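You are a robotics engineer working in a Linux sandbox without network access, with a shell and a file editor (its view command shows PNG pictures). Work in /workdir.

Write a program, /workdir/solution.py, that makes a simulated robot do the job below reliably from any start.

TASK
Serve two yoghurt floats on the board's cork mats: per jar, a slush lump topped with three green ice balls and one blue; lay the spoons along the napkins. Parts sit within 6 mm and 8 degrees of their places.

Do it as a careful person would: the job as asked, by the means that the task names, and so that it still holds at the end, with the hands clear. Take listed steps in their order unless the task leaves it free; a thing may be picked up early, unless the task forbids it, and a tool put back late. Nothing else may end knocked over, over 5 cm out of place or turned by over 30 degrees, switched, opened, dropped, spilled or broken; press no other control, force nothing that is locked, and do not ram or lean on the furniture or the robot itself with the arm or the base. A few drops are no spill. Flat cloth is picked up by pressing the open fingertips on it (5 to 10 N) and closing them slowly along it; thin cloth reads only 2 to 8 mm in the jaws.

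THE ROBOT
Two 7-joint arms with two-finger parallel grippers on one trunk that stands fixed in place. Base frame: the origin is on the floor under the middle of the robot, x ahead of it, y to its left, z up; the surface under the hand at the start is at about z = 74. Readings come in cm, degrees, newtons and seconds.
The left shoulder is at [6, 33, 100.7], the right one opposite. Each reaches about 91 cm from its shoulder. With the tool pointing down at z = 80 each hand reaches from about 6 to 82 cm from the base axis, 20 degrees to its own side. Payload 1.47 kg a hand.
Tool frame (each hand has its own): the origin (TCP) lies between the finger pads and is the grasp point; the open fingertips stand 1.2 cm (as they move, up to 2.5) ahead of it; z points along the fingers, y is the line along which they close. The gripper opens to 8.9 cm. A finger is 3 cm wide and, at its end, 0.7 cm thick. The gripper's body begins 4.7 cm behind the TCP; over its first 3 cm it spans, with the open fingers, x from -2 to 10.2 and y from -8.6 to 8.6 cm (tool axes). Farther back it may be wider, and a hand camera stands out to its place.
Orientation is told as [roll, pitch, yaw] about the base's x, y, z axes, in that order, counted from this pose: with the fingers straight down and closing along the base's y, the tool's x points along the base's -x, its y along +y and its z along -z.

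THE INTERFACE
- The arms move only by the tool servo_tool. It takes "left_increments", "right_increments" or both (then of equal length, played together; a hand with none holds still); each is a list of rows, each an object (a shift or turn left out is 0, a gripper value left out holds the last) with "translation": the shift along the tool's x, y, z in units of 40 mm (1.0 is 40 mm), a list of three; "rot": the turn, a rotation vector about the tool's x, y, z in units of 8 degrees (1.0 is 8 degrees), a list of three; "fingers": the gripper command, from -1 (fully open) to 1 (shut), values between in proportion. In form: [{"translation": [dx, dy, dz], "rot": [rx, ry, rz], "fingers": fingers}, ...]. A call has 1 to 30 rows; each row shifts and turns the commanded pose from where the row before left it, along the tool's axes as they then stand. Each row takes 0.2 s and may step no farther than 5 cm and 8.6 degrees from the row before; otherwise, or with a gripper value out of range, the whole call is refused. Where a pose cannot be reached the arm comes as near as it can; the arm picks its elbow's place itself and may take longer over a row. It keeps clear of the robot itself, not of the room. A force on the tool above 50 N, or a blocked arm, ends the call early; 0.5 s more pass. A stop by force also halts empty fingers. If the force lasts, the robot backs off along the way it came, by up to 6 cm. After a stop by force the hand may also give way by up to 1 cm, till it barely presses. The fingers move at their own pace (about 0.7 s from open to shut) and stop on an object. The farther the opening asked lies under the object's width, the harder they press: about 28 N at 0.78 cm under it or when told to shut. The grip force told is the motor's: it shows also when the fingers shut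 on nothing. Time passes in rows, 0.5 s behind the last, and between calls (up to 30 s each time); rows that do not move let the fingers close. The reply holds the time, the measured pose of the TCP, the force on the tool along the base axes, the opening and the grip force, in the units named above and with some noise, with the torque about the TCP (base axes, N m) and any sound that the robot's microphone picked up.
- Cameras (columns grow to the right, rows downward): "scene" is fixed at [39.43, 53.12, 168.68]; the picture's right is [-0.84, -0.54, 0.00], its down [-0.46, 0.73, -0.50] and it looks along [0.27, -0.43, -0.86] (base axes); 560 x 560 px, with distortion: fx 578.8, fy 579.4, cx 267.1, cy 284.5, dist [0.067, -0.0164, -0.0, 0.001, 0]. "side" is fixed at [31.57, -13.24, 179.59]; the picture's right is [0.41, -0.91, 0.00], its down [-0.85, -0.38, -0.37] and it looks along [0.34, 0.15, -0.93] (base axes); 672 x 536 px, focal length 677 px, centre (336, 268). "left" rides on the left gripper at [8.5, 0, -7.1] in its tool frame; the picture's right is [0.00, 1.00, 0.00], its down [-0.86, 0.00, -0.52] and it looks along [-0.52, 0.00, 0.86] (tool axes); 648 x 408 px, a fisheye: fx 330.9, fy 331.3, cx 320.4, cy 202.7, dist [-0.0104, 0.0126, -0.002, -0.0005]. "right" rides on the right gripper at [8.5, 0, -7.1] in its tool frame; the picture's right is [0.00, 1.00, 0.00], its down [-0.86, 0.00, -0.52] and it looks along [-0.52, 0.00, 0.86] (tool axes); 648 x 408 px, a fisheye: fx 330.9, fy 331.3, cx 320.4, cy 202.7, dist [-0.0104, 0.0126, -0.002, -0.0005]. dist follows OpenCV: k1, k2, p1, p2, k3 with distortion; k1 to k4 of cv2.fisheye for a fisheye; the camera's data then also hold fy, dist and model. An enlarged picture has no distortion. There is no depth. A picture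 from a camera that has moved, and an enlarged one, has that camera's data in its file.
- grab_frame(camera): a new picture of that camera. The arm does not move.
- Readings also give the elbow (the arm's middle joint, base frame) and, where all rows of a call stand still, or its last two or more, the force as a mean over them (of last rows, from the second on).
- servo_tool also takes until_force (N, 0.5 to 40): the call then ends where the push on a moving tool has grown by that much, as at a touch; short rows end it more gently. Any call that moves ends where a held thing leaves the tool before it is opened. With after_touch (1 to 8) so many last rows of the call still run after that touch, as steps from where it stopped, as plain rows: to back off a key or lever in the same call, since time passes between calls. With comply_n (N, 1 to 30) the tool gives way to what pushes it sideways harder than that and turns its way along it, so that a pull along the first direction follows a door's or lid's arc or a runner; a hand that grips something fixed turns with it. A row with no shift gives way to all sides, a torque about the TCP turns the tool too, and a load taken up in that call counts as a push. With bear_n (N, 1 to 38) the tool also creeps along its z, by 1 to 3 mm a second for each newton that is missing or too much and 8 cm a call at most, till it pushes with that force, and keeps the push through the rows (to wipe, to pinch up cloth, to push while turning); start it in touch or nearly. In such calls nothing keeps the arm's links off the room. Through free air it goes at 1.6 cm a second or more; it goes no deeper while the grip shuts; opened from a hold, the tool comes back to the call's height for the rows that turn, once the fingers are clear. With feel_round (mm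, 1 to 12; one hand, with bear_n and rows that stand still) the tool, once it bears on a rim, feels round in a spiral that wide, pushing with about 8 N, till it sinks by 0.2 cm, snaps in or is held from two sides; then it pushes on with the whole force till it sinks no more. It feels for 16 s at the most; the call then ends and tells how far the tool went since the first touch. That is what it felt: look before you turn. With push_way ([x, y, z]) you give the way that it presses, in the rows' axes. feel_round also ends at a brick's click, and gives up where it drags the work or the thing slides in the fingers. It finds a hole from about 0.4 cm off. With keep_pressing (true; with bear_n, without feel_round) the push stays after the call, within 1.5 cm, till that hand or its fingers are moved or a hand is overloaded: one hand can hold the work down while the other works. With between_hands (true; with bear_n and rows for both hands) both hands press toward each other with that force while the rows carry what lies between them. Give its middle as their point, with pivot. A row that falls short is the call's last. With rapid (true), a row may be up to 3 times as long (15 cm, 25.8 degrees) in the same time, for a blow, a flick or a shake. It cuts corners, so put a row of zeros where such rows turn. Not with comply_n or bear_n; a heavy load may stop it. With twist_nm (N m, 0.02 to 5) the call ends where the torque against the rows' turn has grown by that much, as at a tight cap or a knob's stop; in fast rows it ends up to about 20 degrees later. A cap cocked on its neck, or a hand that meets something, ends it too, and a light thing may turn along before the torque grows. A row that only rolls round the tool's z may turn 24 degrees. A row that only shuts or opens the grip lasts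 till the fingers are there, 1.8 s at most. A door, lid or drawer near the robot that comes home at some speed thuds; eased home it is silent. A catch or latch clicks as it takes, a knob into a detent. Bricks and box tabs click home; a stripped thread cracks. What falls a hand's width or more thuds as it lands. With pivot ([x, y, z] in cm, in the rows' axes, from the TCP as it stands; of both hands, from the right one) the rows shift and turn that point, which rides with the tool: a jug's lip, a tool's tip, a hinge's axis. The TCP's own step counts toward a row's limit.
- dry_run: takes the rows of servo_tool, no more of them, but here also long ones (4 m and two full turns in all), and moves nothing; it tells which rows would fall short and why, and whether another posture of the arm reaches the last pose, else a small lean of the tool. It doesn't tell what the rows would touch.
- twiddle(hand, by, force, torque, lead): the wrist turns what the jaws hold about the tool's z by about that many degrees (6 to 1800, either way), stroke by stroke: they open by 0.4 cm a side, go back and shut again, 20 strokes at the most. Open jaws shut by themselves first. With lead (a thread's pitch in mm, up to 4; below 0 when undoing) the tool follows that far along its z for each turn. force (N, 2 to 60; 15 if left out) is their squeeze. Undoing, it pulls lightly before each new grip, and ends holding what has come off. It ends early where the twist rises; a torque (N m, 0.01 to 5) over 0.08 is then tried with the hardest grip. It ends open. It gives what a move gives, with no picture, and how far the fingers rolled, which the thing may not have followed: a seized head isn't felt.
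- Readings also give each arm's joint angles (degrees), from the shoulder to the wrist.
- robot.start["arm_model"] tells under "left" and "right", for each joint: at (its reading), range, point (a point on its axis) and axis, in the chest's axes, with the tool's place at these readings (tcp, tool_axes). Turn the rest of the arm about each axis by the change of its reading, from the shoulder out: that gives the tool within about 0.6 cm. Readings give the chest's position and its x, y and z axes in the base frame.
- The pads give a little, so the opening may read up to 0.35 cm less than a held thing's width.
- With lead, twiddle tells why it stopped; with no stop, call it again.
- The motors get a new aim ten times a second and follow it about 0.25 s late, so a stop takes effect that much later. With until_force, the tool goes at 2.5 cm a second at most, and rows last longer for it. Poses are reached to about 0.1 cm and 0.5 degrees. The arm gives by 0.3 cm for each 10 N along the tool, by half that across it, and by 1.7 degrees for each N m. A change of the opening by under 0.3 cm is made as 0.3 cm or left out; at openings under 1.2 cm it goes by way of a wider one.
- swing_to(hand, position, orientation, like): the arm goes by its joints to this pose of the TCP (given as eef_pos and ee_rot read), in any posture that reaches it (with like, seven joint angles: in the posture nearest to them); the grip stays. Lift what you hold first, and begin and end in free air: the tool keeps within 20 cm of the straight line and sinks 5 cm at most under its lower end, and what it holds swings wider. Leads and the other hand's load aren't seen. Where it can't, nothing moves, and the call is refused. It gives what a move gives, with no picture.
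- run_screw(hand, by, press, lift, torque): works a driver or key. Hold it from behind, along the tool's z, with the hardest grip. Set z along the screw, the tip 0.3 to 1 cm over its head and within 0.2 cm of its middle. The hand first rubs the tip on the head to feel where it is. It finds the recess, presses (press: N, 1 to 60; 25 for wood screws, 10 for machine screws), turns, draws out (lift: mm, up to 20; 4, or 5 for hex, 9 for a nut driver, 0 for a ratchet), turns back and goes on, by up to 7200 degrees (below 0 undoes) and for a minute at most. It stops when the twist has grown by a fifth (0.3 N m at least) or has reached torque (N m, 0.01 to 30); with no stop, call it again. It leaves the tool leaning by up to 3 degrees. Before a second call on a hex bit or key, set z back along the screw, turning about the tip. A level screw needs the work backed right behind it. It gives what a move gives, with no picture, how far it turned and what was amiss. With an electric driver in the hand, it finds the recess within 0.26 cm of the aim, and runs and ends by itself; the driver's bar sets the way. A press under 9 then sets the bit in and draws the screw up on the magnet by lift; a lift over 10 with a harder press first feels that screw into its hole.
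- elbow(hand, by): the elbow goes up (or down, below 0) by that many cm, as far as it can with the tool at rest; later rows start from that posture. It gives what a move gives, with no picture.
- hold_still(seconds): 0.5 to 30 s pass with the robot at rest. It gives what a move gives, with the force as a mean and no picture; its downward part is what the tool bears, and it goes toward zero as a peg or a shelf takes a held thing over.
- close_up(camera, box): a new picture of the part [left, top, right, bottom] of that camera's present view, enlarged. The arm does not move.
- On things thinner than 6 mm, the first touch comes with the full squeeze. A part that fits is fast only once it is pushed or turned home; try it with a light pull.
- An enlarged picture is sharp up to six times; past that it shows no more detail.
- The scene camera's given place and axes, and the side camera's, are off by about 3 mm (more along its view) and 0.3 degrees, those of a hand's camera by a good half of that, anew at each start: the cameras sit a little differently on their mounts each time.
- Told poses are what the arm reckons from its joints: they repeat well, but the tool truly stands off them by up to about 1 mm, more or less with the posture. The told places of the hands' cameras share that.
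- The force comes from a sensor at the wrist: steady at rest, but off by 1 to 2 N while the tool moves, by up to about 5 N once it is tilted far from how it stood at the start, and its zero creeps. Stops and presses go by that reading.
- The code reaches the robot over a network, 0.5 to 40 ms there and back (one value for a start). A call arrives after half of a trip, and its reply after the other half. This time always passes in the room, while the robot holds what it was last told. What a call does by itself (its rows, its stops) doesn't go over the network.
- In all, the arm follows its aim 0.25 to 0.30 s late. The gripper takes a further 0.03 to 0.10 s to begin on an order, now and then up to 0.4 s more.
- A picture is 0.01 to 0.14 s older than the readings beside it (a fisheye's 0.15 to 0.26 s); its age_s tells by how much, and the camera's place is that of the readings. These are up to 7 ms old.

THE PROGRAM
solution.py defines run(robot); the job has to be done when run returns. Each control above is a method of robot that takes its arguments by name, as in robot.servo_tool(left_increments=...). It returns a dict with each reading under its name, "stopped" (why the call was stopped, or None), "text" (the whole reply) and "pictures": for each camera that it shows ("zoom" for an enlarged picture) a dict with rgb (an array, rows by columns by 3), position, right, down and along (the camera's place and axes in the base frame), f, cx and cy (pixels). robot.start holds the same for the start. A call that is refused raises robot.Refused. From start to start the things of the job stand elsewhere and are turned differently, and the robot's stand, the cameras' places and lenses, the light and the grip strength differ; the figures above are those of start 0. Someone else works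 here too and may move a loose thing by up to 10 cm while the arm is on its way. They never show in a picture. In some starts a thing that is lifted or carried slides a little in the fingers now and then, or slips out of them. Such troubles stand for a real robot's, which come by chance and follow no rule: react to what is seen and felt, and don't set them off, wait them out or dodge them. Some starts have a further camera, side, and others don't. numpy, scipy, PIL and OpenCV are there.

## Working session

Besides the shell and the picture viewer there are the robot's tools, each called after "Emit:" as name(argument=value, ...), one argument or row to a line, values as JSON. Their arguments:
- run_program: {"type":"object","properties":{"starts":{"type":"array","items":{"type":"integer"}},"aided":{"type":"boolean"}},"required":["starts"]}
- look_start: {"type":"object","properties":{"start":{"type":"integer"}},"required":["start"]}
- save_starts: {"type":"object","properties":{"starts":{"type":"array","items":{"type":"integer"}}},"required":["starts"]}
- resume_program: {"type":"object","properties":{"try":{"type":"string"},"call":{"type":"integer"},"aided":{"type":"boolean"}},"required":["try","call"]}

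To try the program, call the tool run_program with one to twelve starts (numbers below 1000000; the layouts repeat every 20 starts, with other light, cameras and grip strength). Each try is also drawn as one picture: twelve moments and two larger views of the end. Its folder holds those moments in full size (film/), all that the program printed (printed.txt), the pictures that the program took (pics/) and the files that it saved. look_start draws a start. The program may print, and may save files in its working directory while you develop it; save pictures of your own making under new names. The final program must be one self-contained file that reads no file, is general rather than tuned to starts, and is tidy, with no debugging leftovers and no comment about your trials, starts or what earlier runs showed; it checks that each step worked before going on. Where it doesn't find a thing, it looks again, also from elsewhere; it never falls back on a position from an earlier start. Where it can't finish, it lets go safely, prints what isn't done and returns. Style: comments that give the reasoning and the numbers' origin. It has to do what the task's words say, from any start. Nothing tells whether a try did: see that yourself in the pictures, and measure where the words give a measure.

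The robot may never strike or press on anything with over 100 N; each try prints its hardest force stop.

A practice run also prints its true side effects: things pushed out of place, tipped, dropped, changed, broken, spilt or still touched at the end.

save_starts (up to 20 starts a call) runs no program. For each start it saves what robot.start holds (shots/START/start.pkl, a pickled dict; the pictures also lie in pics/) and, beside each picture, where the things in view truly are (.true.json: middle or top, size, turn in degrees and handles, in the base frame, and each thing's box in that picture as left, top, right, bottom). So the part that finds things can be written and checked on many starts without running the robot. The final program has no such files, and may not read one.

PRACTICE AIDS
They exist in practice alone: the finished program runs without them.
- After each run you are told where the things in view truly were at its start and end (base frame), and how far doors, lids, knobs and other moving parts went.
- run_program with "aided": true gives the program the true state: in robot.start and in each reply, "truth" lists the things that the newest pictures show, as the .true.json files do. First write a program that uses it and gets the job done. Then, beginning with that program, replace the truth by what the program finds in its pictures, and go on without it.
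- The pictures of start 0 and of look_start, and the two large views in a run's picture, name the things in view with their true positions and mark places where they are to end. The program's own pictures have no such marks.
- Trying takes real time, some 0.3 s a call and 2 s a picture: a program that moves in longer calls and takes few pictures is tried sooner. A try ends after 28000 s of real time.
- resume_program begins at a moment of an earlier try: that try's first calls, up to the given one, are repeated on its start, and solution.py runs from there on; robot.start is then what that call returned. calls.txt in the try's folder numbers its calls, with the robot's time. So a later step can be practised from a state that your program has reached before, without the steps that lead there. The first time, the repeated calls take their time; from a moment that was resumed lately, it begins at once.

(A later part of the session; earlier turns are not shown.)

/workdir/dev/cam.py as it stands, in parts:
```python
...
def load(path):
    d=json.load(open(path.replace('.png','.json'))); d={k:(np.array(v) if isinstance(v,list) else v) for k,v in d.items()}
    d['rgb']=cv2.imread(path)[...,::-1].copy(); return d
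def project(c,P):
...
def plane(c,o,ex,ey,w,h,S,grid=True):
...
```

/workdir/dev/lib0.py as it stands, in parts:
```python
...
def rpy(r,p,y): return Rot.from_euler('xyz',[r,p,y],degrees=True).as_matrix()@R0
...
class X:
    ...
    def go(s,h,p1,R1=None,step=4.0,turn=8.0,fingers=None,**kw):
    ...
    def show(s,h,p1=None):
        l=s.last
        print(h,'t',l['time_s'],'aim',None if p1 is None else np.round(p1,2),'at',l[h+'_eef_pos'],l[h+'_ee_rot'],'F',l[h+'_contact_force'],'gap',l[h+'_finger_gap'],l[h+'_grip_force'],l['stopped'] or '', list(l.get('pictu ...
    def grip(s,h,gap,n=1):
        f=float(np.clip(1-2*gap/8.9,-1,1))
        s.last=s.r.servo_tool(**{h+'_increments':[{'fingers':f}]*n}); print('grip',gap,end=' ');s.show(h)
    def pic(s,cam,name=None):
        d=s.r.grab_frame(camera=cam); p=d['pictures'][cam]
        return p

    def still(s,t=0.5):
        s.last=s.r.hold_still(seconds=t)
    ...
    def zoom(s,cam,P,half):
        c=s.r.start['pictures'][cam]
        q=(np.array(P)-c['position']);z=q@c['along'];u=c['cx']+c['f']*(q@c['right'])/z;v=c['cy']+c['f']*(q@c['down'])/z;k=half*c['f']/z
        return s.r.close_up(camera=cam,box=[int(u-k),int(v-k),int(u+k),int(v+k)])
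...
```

View /workdir/m.png

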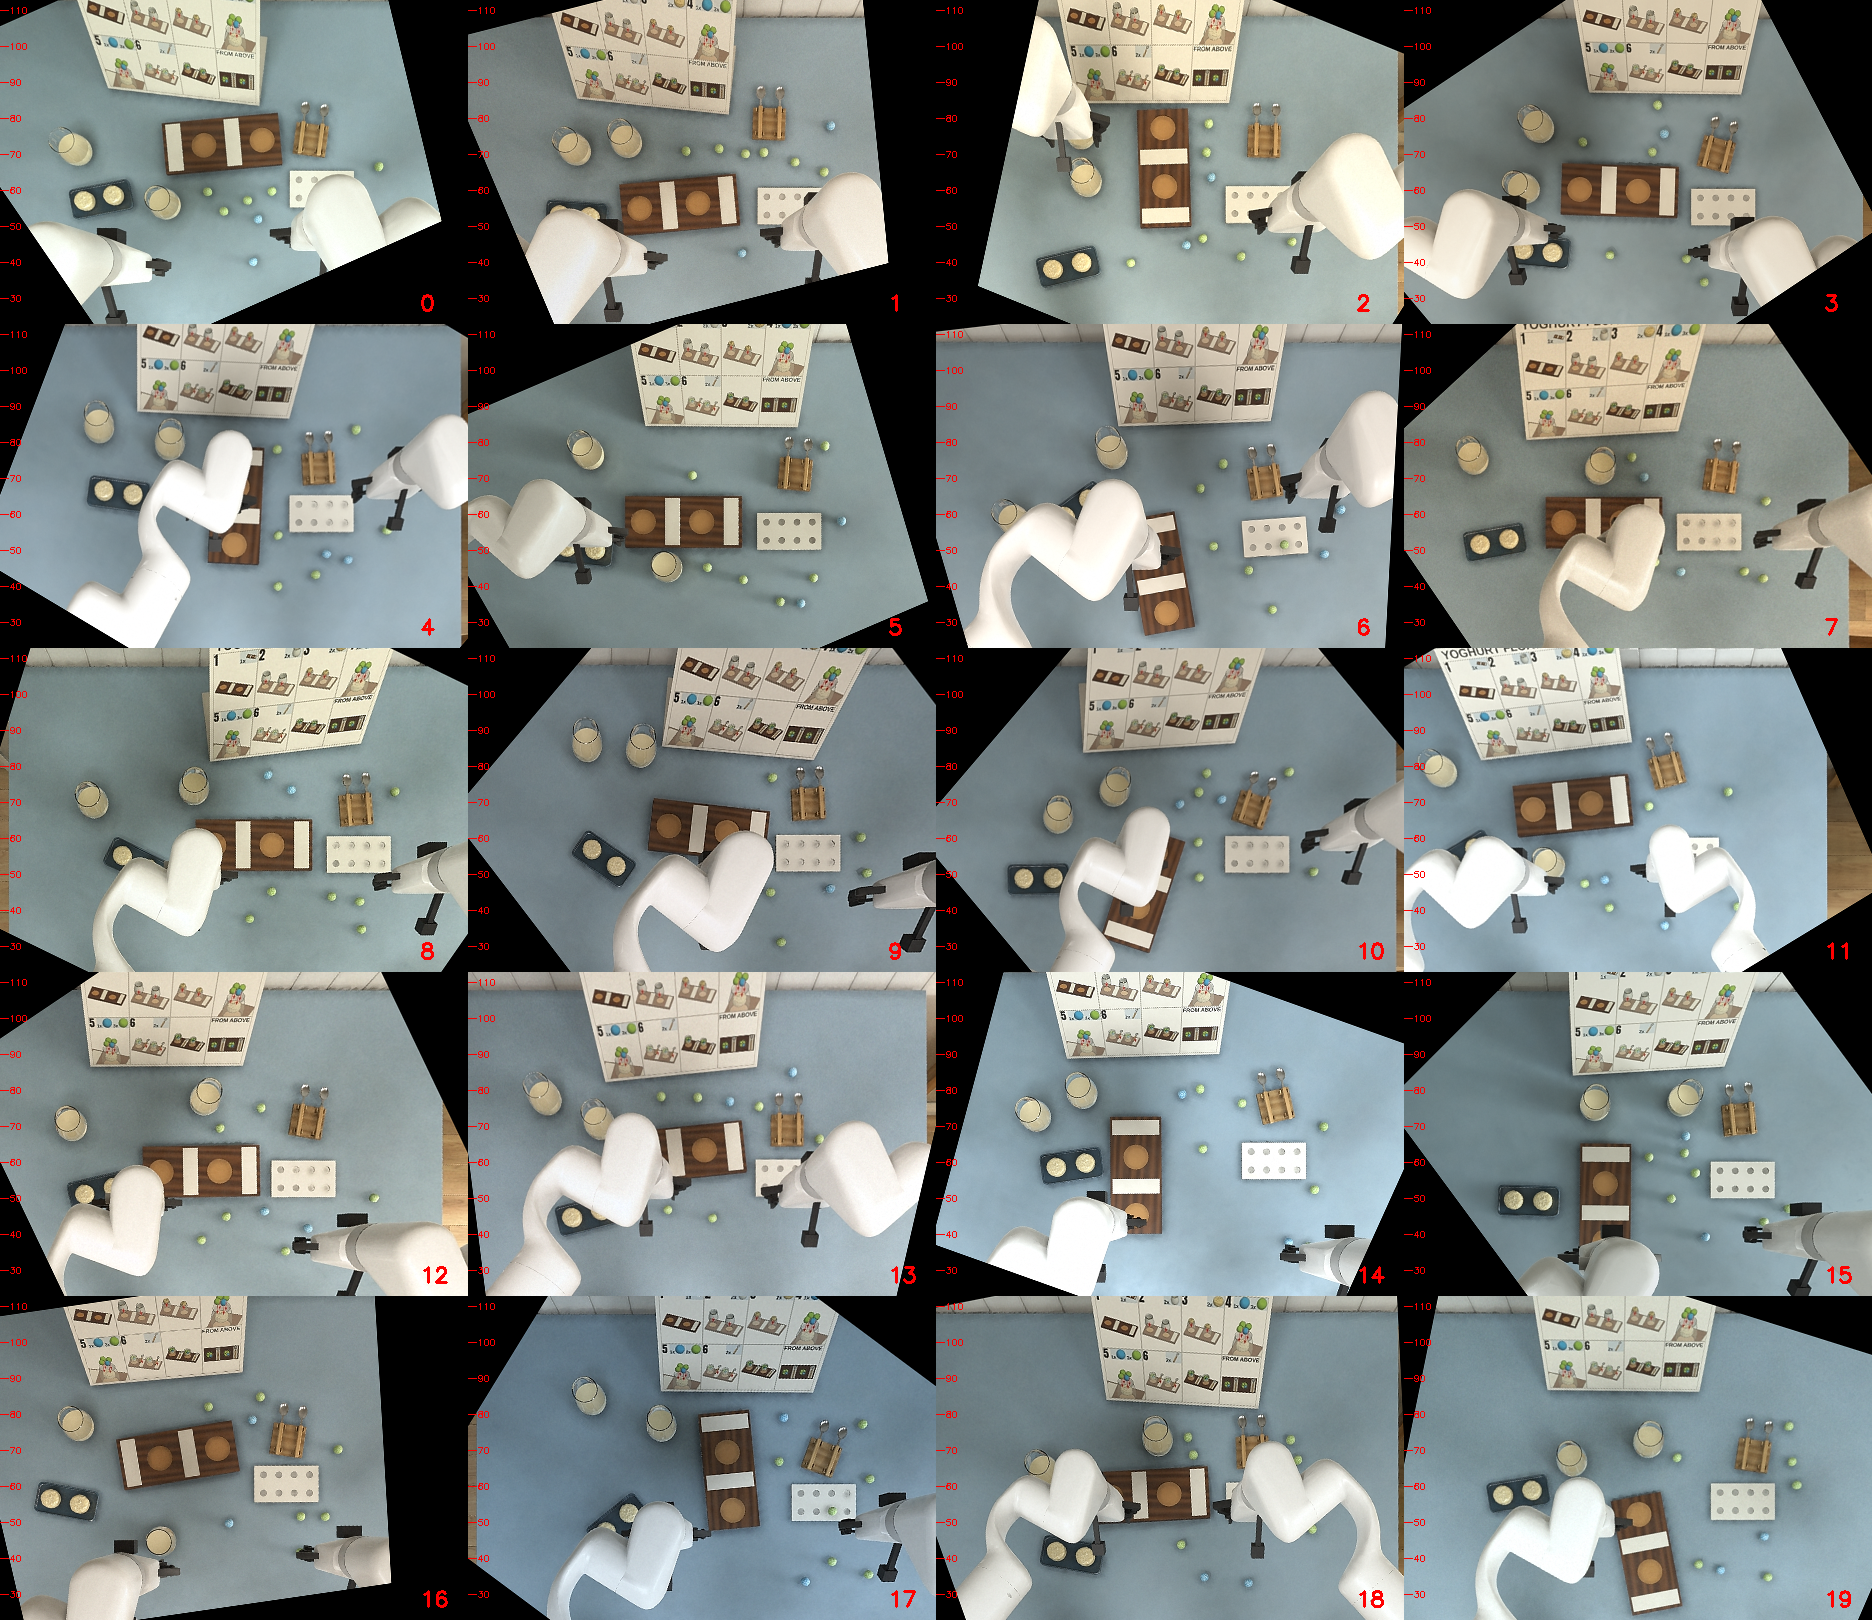

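Emit:
save_starts(
  starts=[20,21,22,23,24,25,26,27,28,29,30,31,32,33,34,35,36,37,38,39],
)

```text
shots/20: start.pkl, pics/000_scene.true.json, pics/000_right.true.json, pics/000_left.true.json, pics/000_side.true.json
shots/21: start.pkl, pics/000_scene.true.json, pics/000_right.true.json, pics/000_left.true.json, pics/000_side.true.json
shots/22: start.pkl, pics/000_scene.true.json, pics/000_right.true.json, pics/000_left.true.json, pics/000_side.true.json
shots/23: start.pkl, pics/000_scene.true.json, pics/000_right.true.json, pics/000_left.true.json, pics/000_side.true.json
shots/24: start.pkl, pics/000_scene.true.json, pics/000_right.true.json, pics/000_left.true.json, pics/000_side.true.json
shots/25: start.pkl, pics/000_scene.true.json, pics/000_right.true.json, pics/000_left.true.json, pics/000_side.true.json
shots/26: start.pkl, pics/000_scene.true.json, pics/000_right.true.json, pics/000_left.true.json, pics/000_side.true.json
shots/27: start.pkl, pics/000_scene.true.json, pics/000_right.true.json, pics/000_left.true.json, pics/000_side.true.json
shots/28: start.pkl, pics/000_scene.true.json, pics/000_right.true.json, pics/000_left.true.json, pics/000_side.true.json
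shots/29: start.pkl, pics/000_scene.true.json, pics/000_right.true.json, pics/000_left.true.json, pics/000_side.true.json
shots/30: start.pkl, pics/000_scene.true.json, pics/000_right.true.json, pics/000_left.true.json, pics/000_side.true.json
shots/31: start.pkl, pics/000_scene.true.json, pics/000_right.true.json, pics/000_left.true.json, pics/000_side.true.json
shots/32: start.pkl, pics/000_scene.true.json, pics/000_right.true.json, pics/000_left.true.json, pics/000_side.true.json
shots/33: start.pkl, pics/000_scene.true.json, pics/000_right.true.json, pics/000_left.true.json, pics/000_side.true.json
shots/34: start.pkl, pics/000_scene.true.json, pics/000_right.true.json, pics/000_left.true.json, pics/000_side.true.json
shots/35: start.pkl, pics/000_scene.true.json, pics/000_right.true.json, pics/000_left.true.json, pics/000_side.true.json
shots/36: start.pkl, pics/000_scene.true.json, pics/000_right.true.json, pics/000_left.true.json, pics/000_side.true.json
shots/37: start.pkl, pics/000_scene.true.json, pics/000_right.true.json, pics/000_left.true.json, pics/000_side.true.json
shots/38: start.pkl, pics/000_scene.true.json, pics/000_right.true.json, pics/000_left.true.json, pics/000_side.true.json
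shots/39: start.pkl, pics/000_scene.true.json, pics/000_right.true.json, pics/000_left.true.json, pics/000_side.true.json
```

Emit:
save_starts(
  starts=[5040,5041,5042,5043,5044,5045,5046,5047,5048,5049,5050,5051,5052,5053,5054,5055,5056,5057,5058,5059],
)

```text
shots/5040: start.pkl, pics/000_scene.true.json, pics/000_right.true.json, pics/000_left.true.json, pics/000_side.true.json
shots/5041: start.pkl, pics/000_scene.true.json, pics/000_right.true.json, pics/000_left.true.json, pics/000_side.true.json
shots/5042: start.pkl, pics/000_scene.true.json, pics/000_right.true.json, pics/000_left.true.json, pics/000_side.true.json
shots/5043: start.pkl, pics/000_scene.true.json, pics/000_right.true.json, pics/000_left.true.json, pics/000_side.true.json
shots/5044: start.pkl, pics/000_scene.true.json, pics/000_right.true.json, pics/000_left.true.json, pics/000_side.true.json
shots/5045: start.pkl, pics/000_scene.true.json, pics/000_right.true.json, pics/000_left.true.json, pics/000_side.true.json
shots/5046: start.pkl, pics/000_scene.true.json, pics/000_right.true.json, pics/000_left.true.json, pics/000_side.true.json
shots/5047: start.pkl, pics/000_scene.true.json, pics/000_right.true.json, pics/000_left.true.json, pics/000_side.true.json
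shots/5048: start.pkl, pics/000_scene.true.json, pics/000_right.true.json, pics/000_left.true.json, pics/000_side.true.json
shots/5049: start.pkl, pics/000_scene.true.json, pics/000_right.true.json, pics/000_left.true.json, pics/000_side.true.json
shots/5050: start.pkl, pics/000_scene.true.json, pics/000_right.true.json, pics/000_left.true.json, pics/000_side.true.json
shots/5051: start.pkl, pics/000_scene.true.json, pics/000_right.true.json, pics/000_left.true.json, pics/000_side.true.json
shots/5052: start.pkl, pics/000_scene.true.json, pics/000_right.true.json, pics/000_left.true.json, pics/000_side.true.json
shots/5053: start.pkl, pics/000_scene.true.json, pics/000_right.true.json, pics/000_left.true.json, pics/000_side.true.json
shots/5054: start.pkl, pics/000_scene.true.json, pics/000_right.true.json, pics/000_left.true.json, pics/000_side.true.json
shots/5055: start.pkl, pics/000_scene.true.json, pics/000_right.true.json, pics/000_left.true.json, pics/000_side.true.json
shots/5056: start.pkl, pics/000_scene.true.json, pics/000_right.true.json, pics/000_left.true.json, pics/000_side.true.json
shots/5057: start.pkl, pics/000_scene.true.json, pics/000_right.true.json, pics/000_left.true.json, pics/000_side.true.json
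shots/5058: start.pkl, pics/000_scene.true.json, pics/000_right.true.json, pics/000_left.true.json, pics/000_side.true.json
shots/5059: start.pkl, pics/000_scene.true.json, pics/000_right.true.json, pics/000_left.true.json, pics/000_side.true.json
```

```bash
cd /workdir; cat > t1.py <<'E'
import sys,glob,pickle,json;sys.path.insert(0,'dev')
from cam import *
from lib0 import rpy
ims=[];S=[int(p.split('/')[1]) for p in glob.glob('shots/*')];S.sort()
kinds=set();zs=set();offs=[]
for s in S:
    d=pickle.load(open(f'shots/{s}/start.pkl','rb'));P=d['pictures']
    for k in ('left','right'):
        c=P[k];kinds.add((c['rgb'].shape,c['f'],c['cx'],c['cy'],c.get('model')))
        R=rpy(*d[k+'_ee_rot']);offs.append(R.T@(c['position']-d[k+'_eef_pos']))
    T=json.load(open(f'shots/{s}/pics/000_side.true.json'))['things']
    for t in T: zs.add((t['name'],tuple(t['foot_top_z']),tuple(t['size'])))
    if s%20==3: print(s,[t['centre'] for t in T][:5],d['left_eef_pos'],P['scene']['position'])
    c=P['left' if s%2 else 'right'];ims.append(cv2.resize(c['rgb'][...,::-1],(324,204),interpolation=cv2.INTER_AREA))
print(kinds);print(*sorted(zs),sep='\n');print(np.mean(offs,0),np.std(offs,0))
cv2.imwrite('m.png',np.vstack([np.hstack(ims[i:i+6]) for i in range(0,42,6)]))
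E
python3 t1.py
```

```text
3 [[59.8, 4.4, 74.9], [60.1, 30.2, 78.6], [43.6, 30.7, 75.7], [73.1, -20.2, 76.1], [41.2, -13.8, 75.2]] [46.46, 20.51, 98.91] [ 28.61 -96.93 165.73]
23 [[59.8, 4.4, 74.9], [60.1, 30.2, 78.6], [43.6, 30.7, 75.7], [73.1, -20.2, 76.1], [41.2, -13.8, 75.2]] [43.17, 16.66, 102.43] [  9.33  62.79 133.77]
5043 [[59.8, 4.4, 74.9], [60.1, 30.2, 78.6], [43.6, 30.7, 75.7], [73.1, -20.2, 76.1], [41.2, -13.8, 75.2]] [42.91, 17.32, 100.45] [  29.49 -101.13  160.23]
{((408, 648, 3), 330.9, 320.4, 202.7, 'fisheye')}
('blue ice ball', (74.0, 76.4), (2.4, 2.4, 2.4))
('float spoon', (75.6, 76.6), (2.5, 14.2, 1.0))
('glass jar', (74.0, 83.2), (8.1, 8.1, 9.2))
('green ice ball', (74.0, 76.4), (2.4, 2.4, 2.4))
('green ice ball', (74.1, 77.2), (2.4, 2.4, 2.4))
('green ice ball', (74.3, 77.0), (2.4, 2.4, 2.4))
('ice ball mould', (74.0, 74.9), (17.6, 10.0, 0.9))
('serving board', (74.0, 75.7), (32.0, 14.0, 1.7))
('slush dish', (74.0, 74.9), (17.0, 8.5, 0.9))
('slush lump', (74.4, 77.0), (5.0, 4.9, 2.6))
[ 8.50588969e+00 -4.61456733e-03 -7.10196214e+00] [0.05850631 0.05008791 0.01794584]
```

View /workdir/m.png

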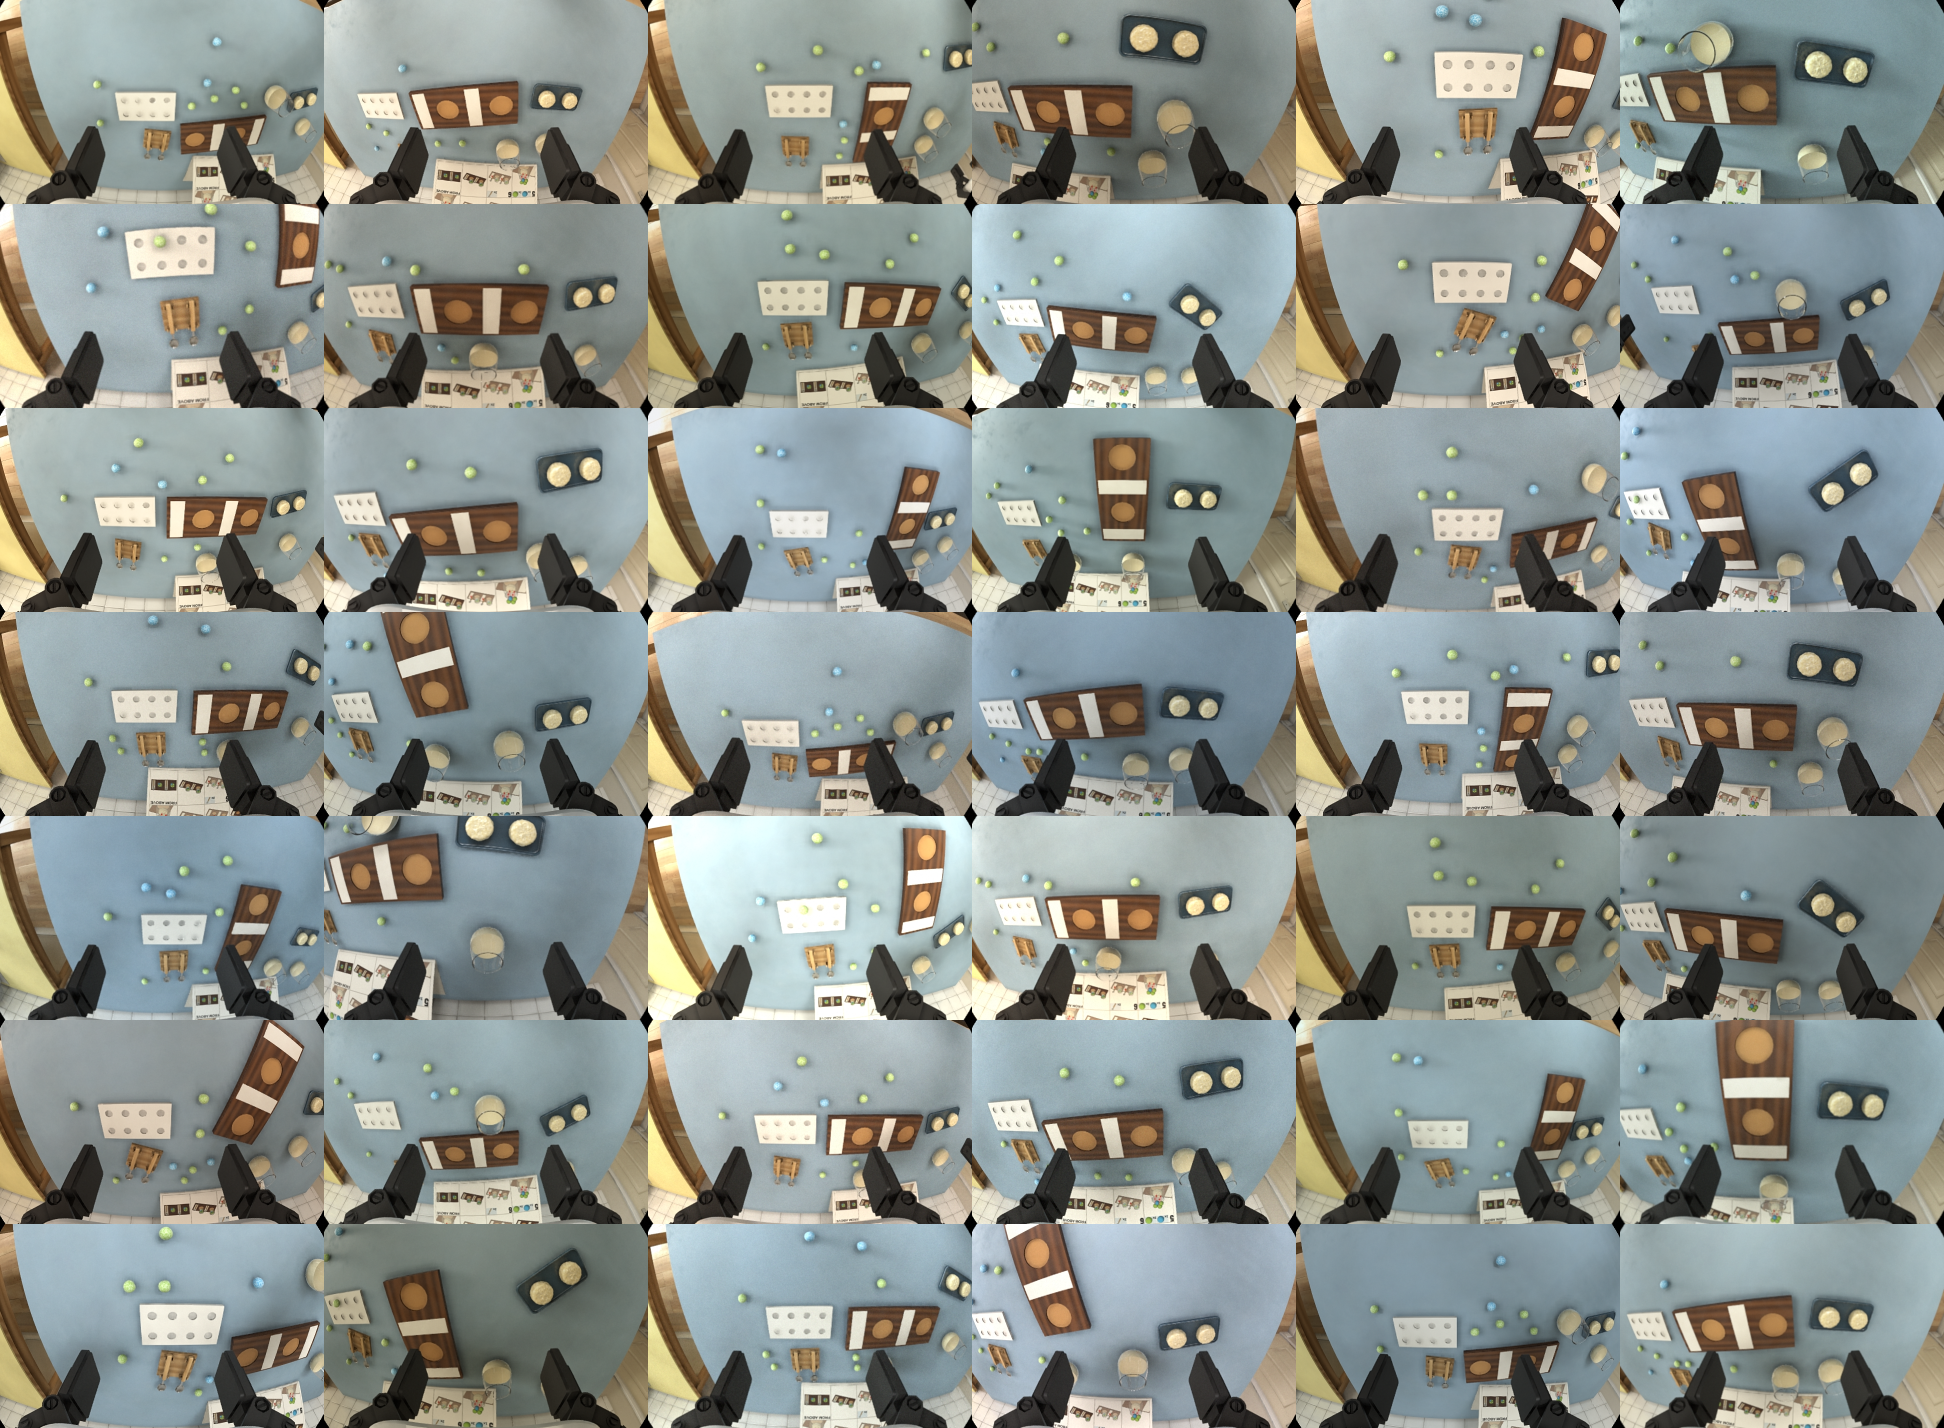

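```bash
cd /workdir; cat dev/lib0.py > solution.py; cat >> solution.py <<'E'
def run(robot):
    x=X(robot)
    x.go('left',[30,20,100],rpy(0,0,0))
    x.go('right',[50,-12,96],rpy(0,0,-90))
    x.go('right',[60,0,86],rpy(0,0,-179))
    x.go('left',[30,20,96],rpy(0,-45,10))
    x.go('left',[36,0,98],rpy(0,-55,10))
    for g in (7.7,2.2,1.0):
        x.grip('right',g); x.still(); x.show('right');robot.close_up(camera='left',box=[130,60,390,400]); x.pic('left')
    x.go('right',[60,0,86],rpy(0,0,-90));x.still()
    robot.close_up(camera='left',box=[130,60,390,400]);x.show('right');x.pic('left')
E
```

```text
(no output)
```

Emit:
run_program(
  starts=[0],
)

```text
start 0: the program ran to its end; ended at 21 s after 21 calls; force stops 0; side effects: none; picture: runs/009_start0/film.png
truly, at the start (base frame, cm): serving board middle [72.7, 3.4, 74.9], turned 95.0 degrees; glass jar middle [70.4, 43.0, 78.6], turned -114.0 degrees; slush lump middle [56.8, 40.8, 75.7], turned -79.0 degrees; float spoon middle [76.9, -18.6, 76.1], turned -97.0 degrees; green ice ball middle [54.2, 3.0, 75.2], turned 37.0 degrees; green ice ball middle [52.5, -37.7, 75.2], turned 174.0 degrees; green ice ball middle [57.3, -3.5, 75.2], turned 18.0 degrees; blue ice ball middle [52.1, -6.5, 75.2], turned -139.0 degrees; glass jar middle [55.7, 18.6, 78.6], turned -150.0 degrees; slush lump middle [58.3, 33.0, 75.7], turned -79.0 degrees; float spoon middle [76.2, -23.8, 76.1], turned -97.0 degrees; green ice ball middle [59.5, 7.4, 75.2], turned 148.0 degrees; green ice ball middle [59.8, -10.2, 75.2], turned 175.0 degrees; green ice ball middle [66.6, -39.6, 75.2], turned -160.0 degrees; blue ice ball middle [40.4, -5.1, 75.2], turned -157.0 degrees; ice ball mould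 middle [60.5, -24.0, 74.4], turned -90.0 degrees
truly, at the end (base frame, cm): serving board middle [72.7, 3.4, 74.9], turned 95.0 degrees; glass jar middle [70.4, 43.0, 78.6], turned -114.0 degrees; slush lump middle [56.8, 40.8, 75.7], turned -79.0 degrees; float spoon middle [76.9, -18.6, 76.1], turned -97.0 degrees; green ice ball middle [54.2, 3.0, 75.2], turned 37.0 degrees; green ice ball middle [52.5, -37.7, 75.2], turned 174.0 degrees; green ice ball middle [57.3, -3.5, 75.2], turned 18.0 degrees; blue ice ball middle [52.1, -6.5, 75.2], turned -139.0 degrees; glass jar middle [55.7, 18.6, 78.6], turned -150.0 degrees; slush lump middle [58.3, 33.0, 75.7], turned -79.0 degrees; float spoon middle [76.2, -23.8, 76.1], turned -97.0 degrees; green ice ball middle [59.5, 7.4, 75.2], turned 148.0 degrees; green ice ball middle [59.8, -10.2, 75.2], turned 175.0 degrees; green ice ball middle [66.6, -39.6, 75.2], turned -160.0 degrees; blue ice ball middle [40.4, -5.1, 75.2], turned -157.0 degrees; ice ball mould middle [60.5, -24.0, 74.4], turned -90.0 degrees
left t 1.2 aim [ 30  20 100] at [30.01, 19.94, 99.96] [-0.1, -0.1, 0.1] F [-0.3, 0.5, 0.1] gap 8.88 0.1  []
right t 4.1 aim [ 50 -12  96] at [50.03, -12.03, 95.98] [0.2, 0.0, -90.0] F [-0.5, -0.1, 0.4] gap 8.88 0.1  []
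right t 7.1 aim [60  0 86] at [60.03, -0.11, 86.03] [0.3, -0.1, -179.2] F [-0.1, 0.1, 0.3] gap 8.88 0.2  []
left t 8.8 aim [30 20 96] at [30.03, 19.97, 96.03] [0.1, -45.2, 9.8] F [-2.1, 1.5, 3.1] gap 8.88 0.1  []
left t 10.7 aim [36  0 98] at [35.7, 0.96, 97.91] [0.1, -54.3, 10.0] F [-2.0, 2.6, 2.8] gap 8.88 0.1  []
grip 7.7 right t 11.7 aim None at [59.96, -0.05, 85.99] [0.2, -0.1, -179.0] F [-0.2, -0.1, -0.2] gap 7.68 0.1  []
right t 12.7 aim None at [59.96, -0.05, 85.99] [0.2, -0.1, -179.0] F [-0.1, -0.1, 0.0] gap 7.68 0.0  []
grip 2.2 right t 13.9 aim None at [59.96, -0.05, 85.99] [0.2, -0.1, -179.0] F [-0.1, -0.1, -0.2] gap 2.16 0.1  []
right t 14.9 aim None at [59.96, -0.05, 85.99] [0.2, -0.1, -179.0] F [-0.1, 0.1, -0.2] gap 2.16 0.0  []
grip 1.0 right t 15.9 aim None at [59.96, -0.05, 85.99] [0.2, -0.1, -179.0] F [-0.1, -0.3, -0.3] gap 0.96 0.0  []
right t 16.9 aim None at [59.96, -0.05, 85.99] [0.2, -0.1, -179.0] F [0.0, -0.2, -0.2] gap 0.96 0.1  []
right t 19.9 aim [60  0 86] at [60.03, -0.04, 85.99] [0.1, -0.1, -89.8] F [0.2, 0.1, 0.1] gap 0.96 0.0  []
right t 20.9 aim None at [60.03, -0.03, 85.99] [0.0, -0.1, -90.0] F [-0.3, 0.3, 0.1] gap 0.96 0.1  []
```

```bash
cd /workdir; cat > t1.py <<'E'
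import sys,glob;sys.path.insert(0,'dev')
from cam import *
F=sorted(glob.glob('runs/007_start0/pics/*left.png'))[1:]
Z=sorted(glob.glob('runs/007_start0/pics/*zoom.png'))
ims=[plane(load(f),[60,0,96],[0,-1,0],[0,0,-1],24,28,30) for i,f in enumerate([F[0],F[2],F[3]])]
cv2.imwrite('m.png',np.hstack(ims));print(load(F[0])['position'])
E
python3 t1.py
```

```text
Traceback (most recent call last):
  File "/workdir/t1.py", line 5, in <module>
    ims=[plane(load(f),[60,0,96],[0,-1,0],[0,0,-1],24,28,30) for i,f in enumerate([F[0],F[2],F[3]])]
                                                                                   ~^^^
IndexError: list index out of range
```

View /workdir/m.png

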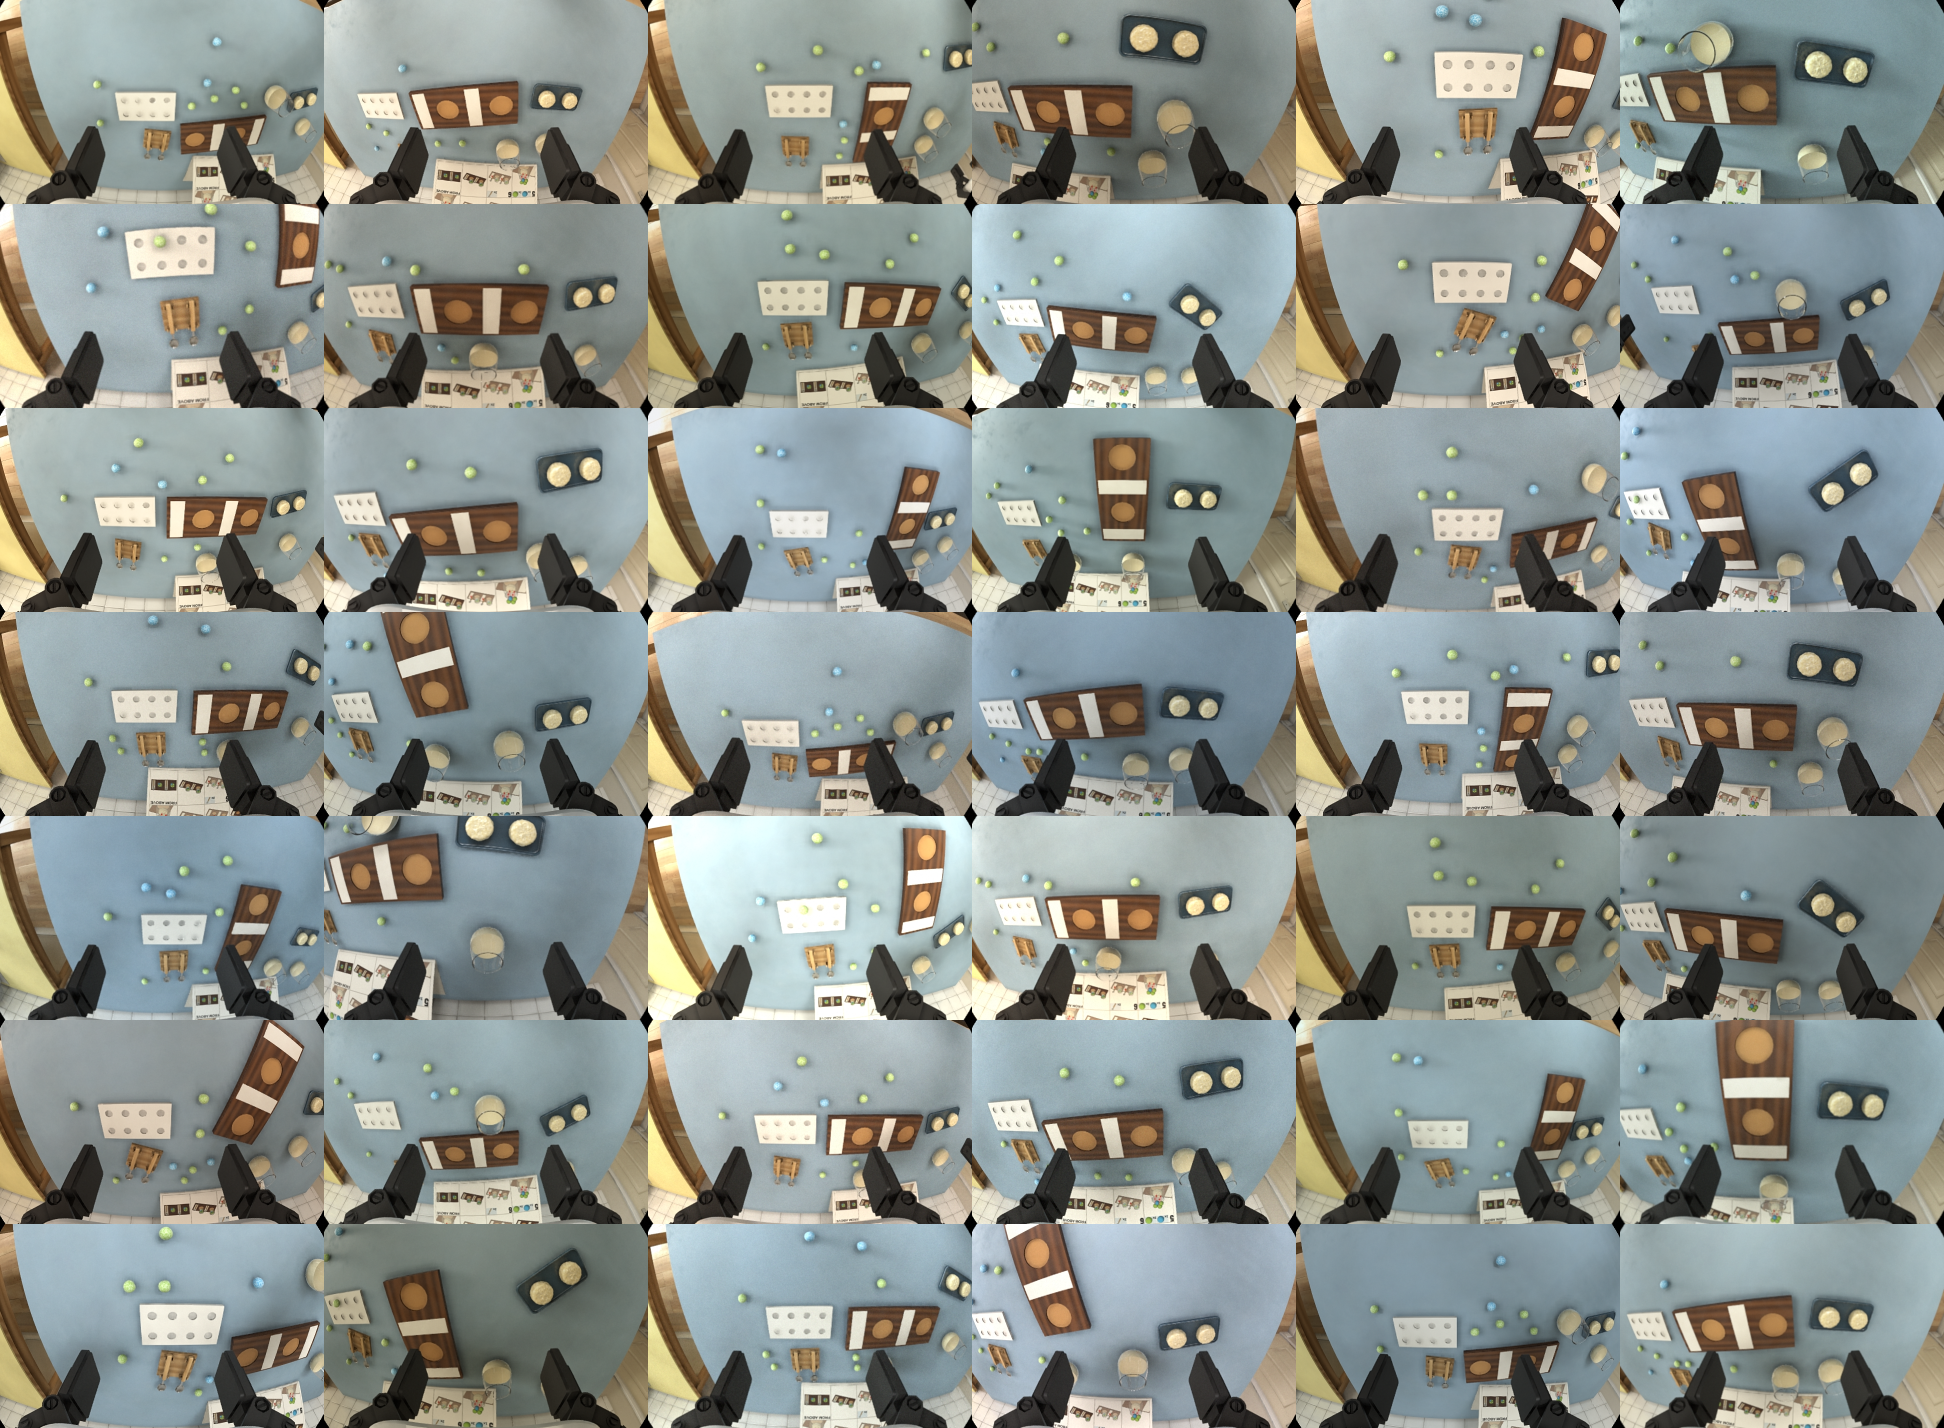

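```bash
cd /workdir; sed -i 's/007_start0/009_start0/' t1.py; python3 t1.py && echo ok
```

```text
[25.22 -0.84 95.17]
ok
```

View /workdir/m.png

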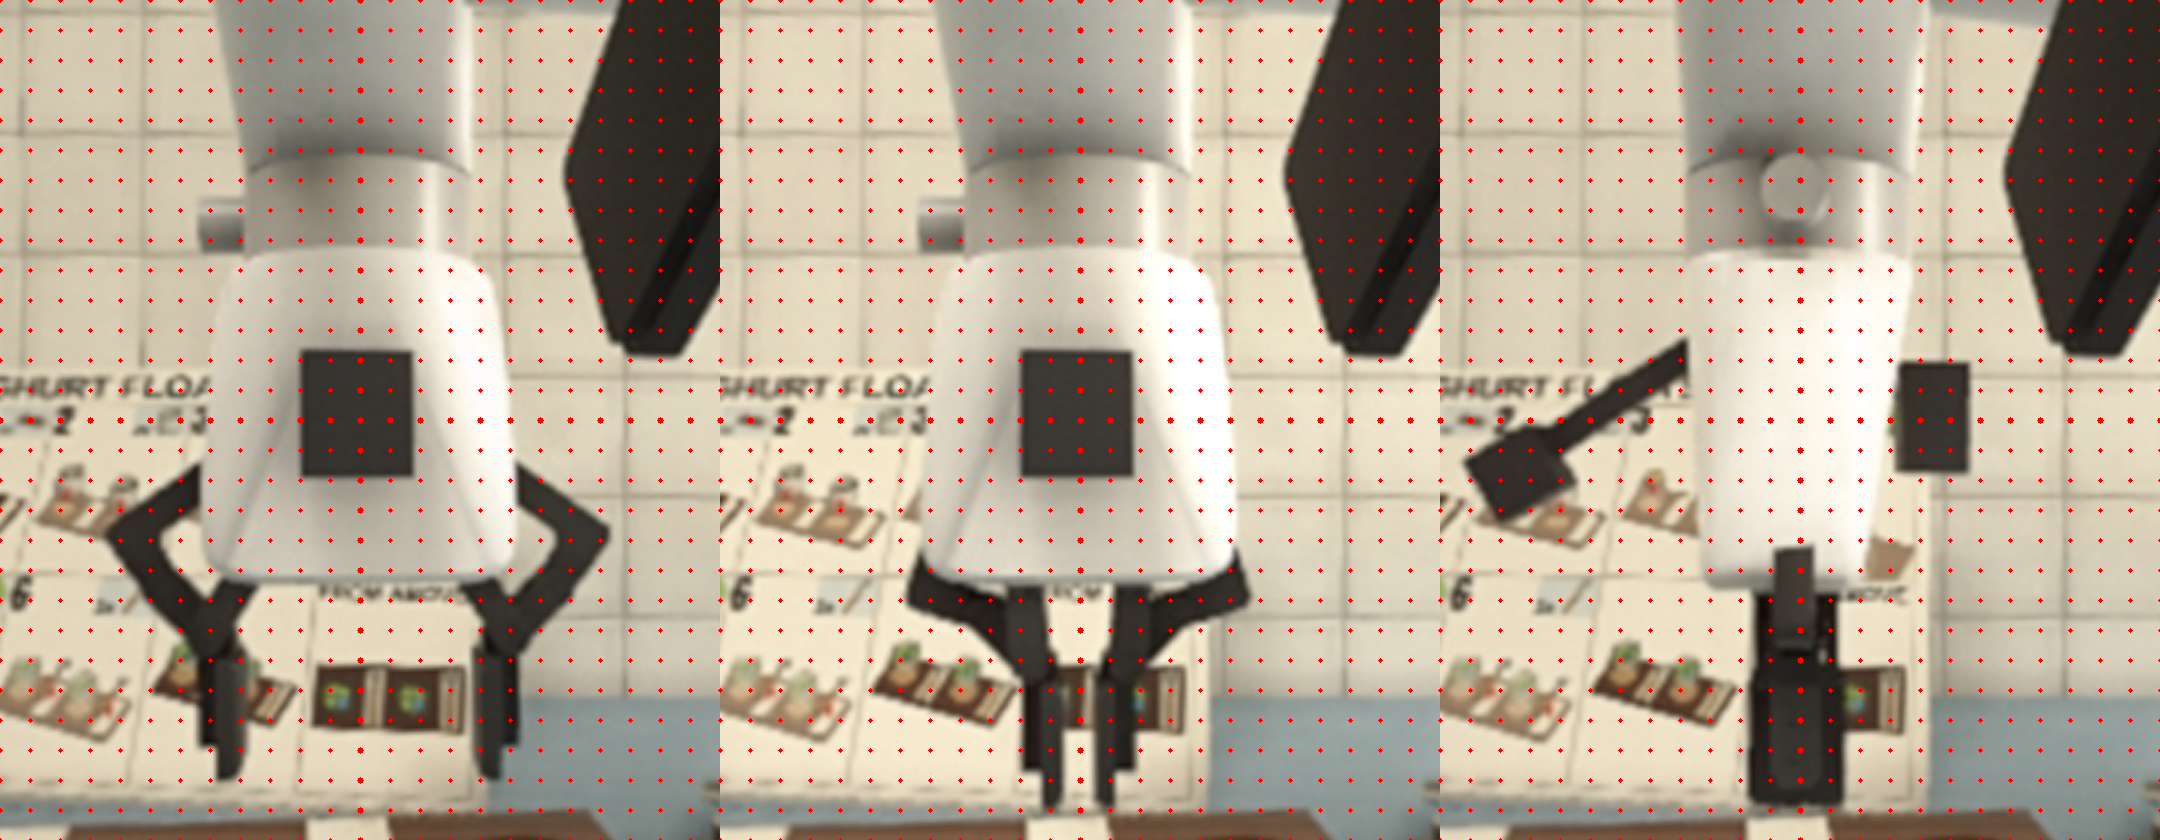

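```bash
cd /workdir; cat > t1.py <<'E'
import sys,glob;sys.path.insert(0,'dev')
from cam import *
from scipy.optimize import least_squares
a=load('shots/0/pics/000_side.png');b=load('shots/0/pics/000_scene.png')
for n,u,v in (('top r',(496,64),(175,69)),('bot r',(427,224),(240,213)),('bot l',(222,119),(84,355))):
    r=least_squares(lambda P:np.r_[project(a,P)-u,project(b,P)-v],[85,0,80.]);print(n,r.x.round(1),r.fun.round(1))
import pickle
from lib0 import *
d=pickle.load(open('shots/0/start.pkl','rb'));m=d['arm_model']['left'];P=np.array(m['point'])
print(np.linalg.norm(P[3]-P[0]),np.linalg.norm(P[4]-P[3]),P[6]-P[4],np.array(m['tcp'])-P[4])
E
python3 t1.py
```

```text
top r [ 98.2  -8.6 100.1] [-0.7  2.1 -1.9 -1.9]
bot r [85.1 -7.  70.6] [-0.8  1.9 -1.8 -1.6]
bot l [89.3 35.7 72.6] [ 0.2 -0.4  0.3  0.3]
29.767124483228137 35.11778039683033 [ 5.69 -5.04 -9.7 ] [  5.7   -5.04 -24.68]
```

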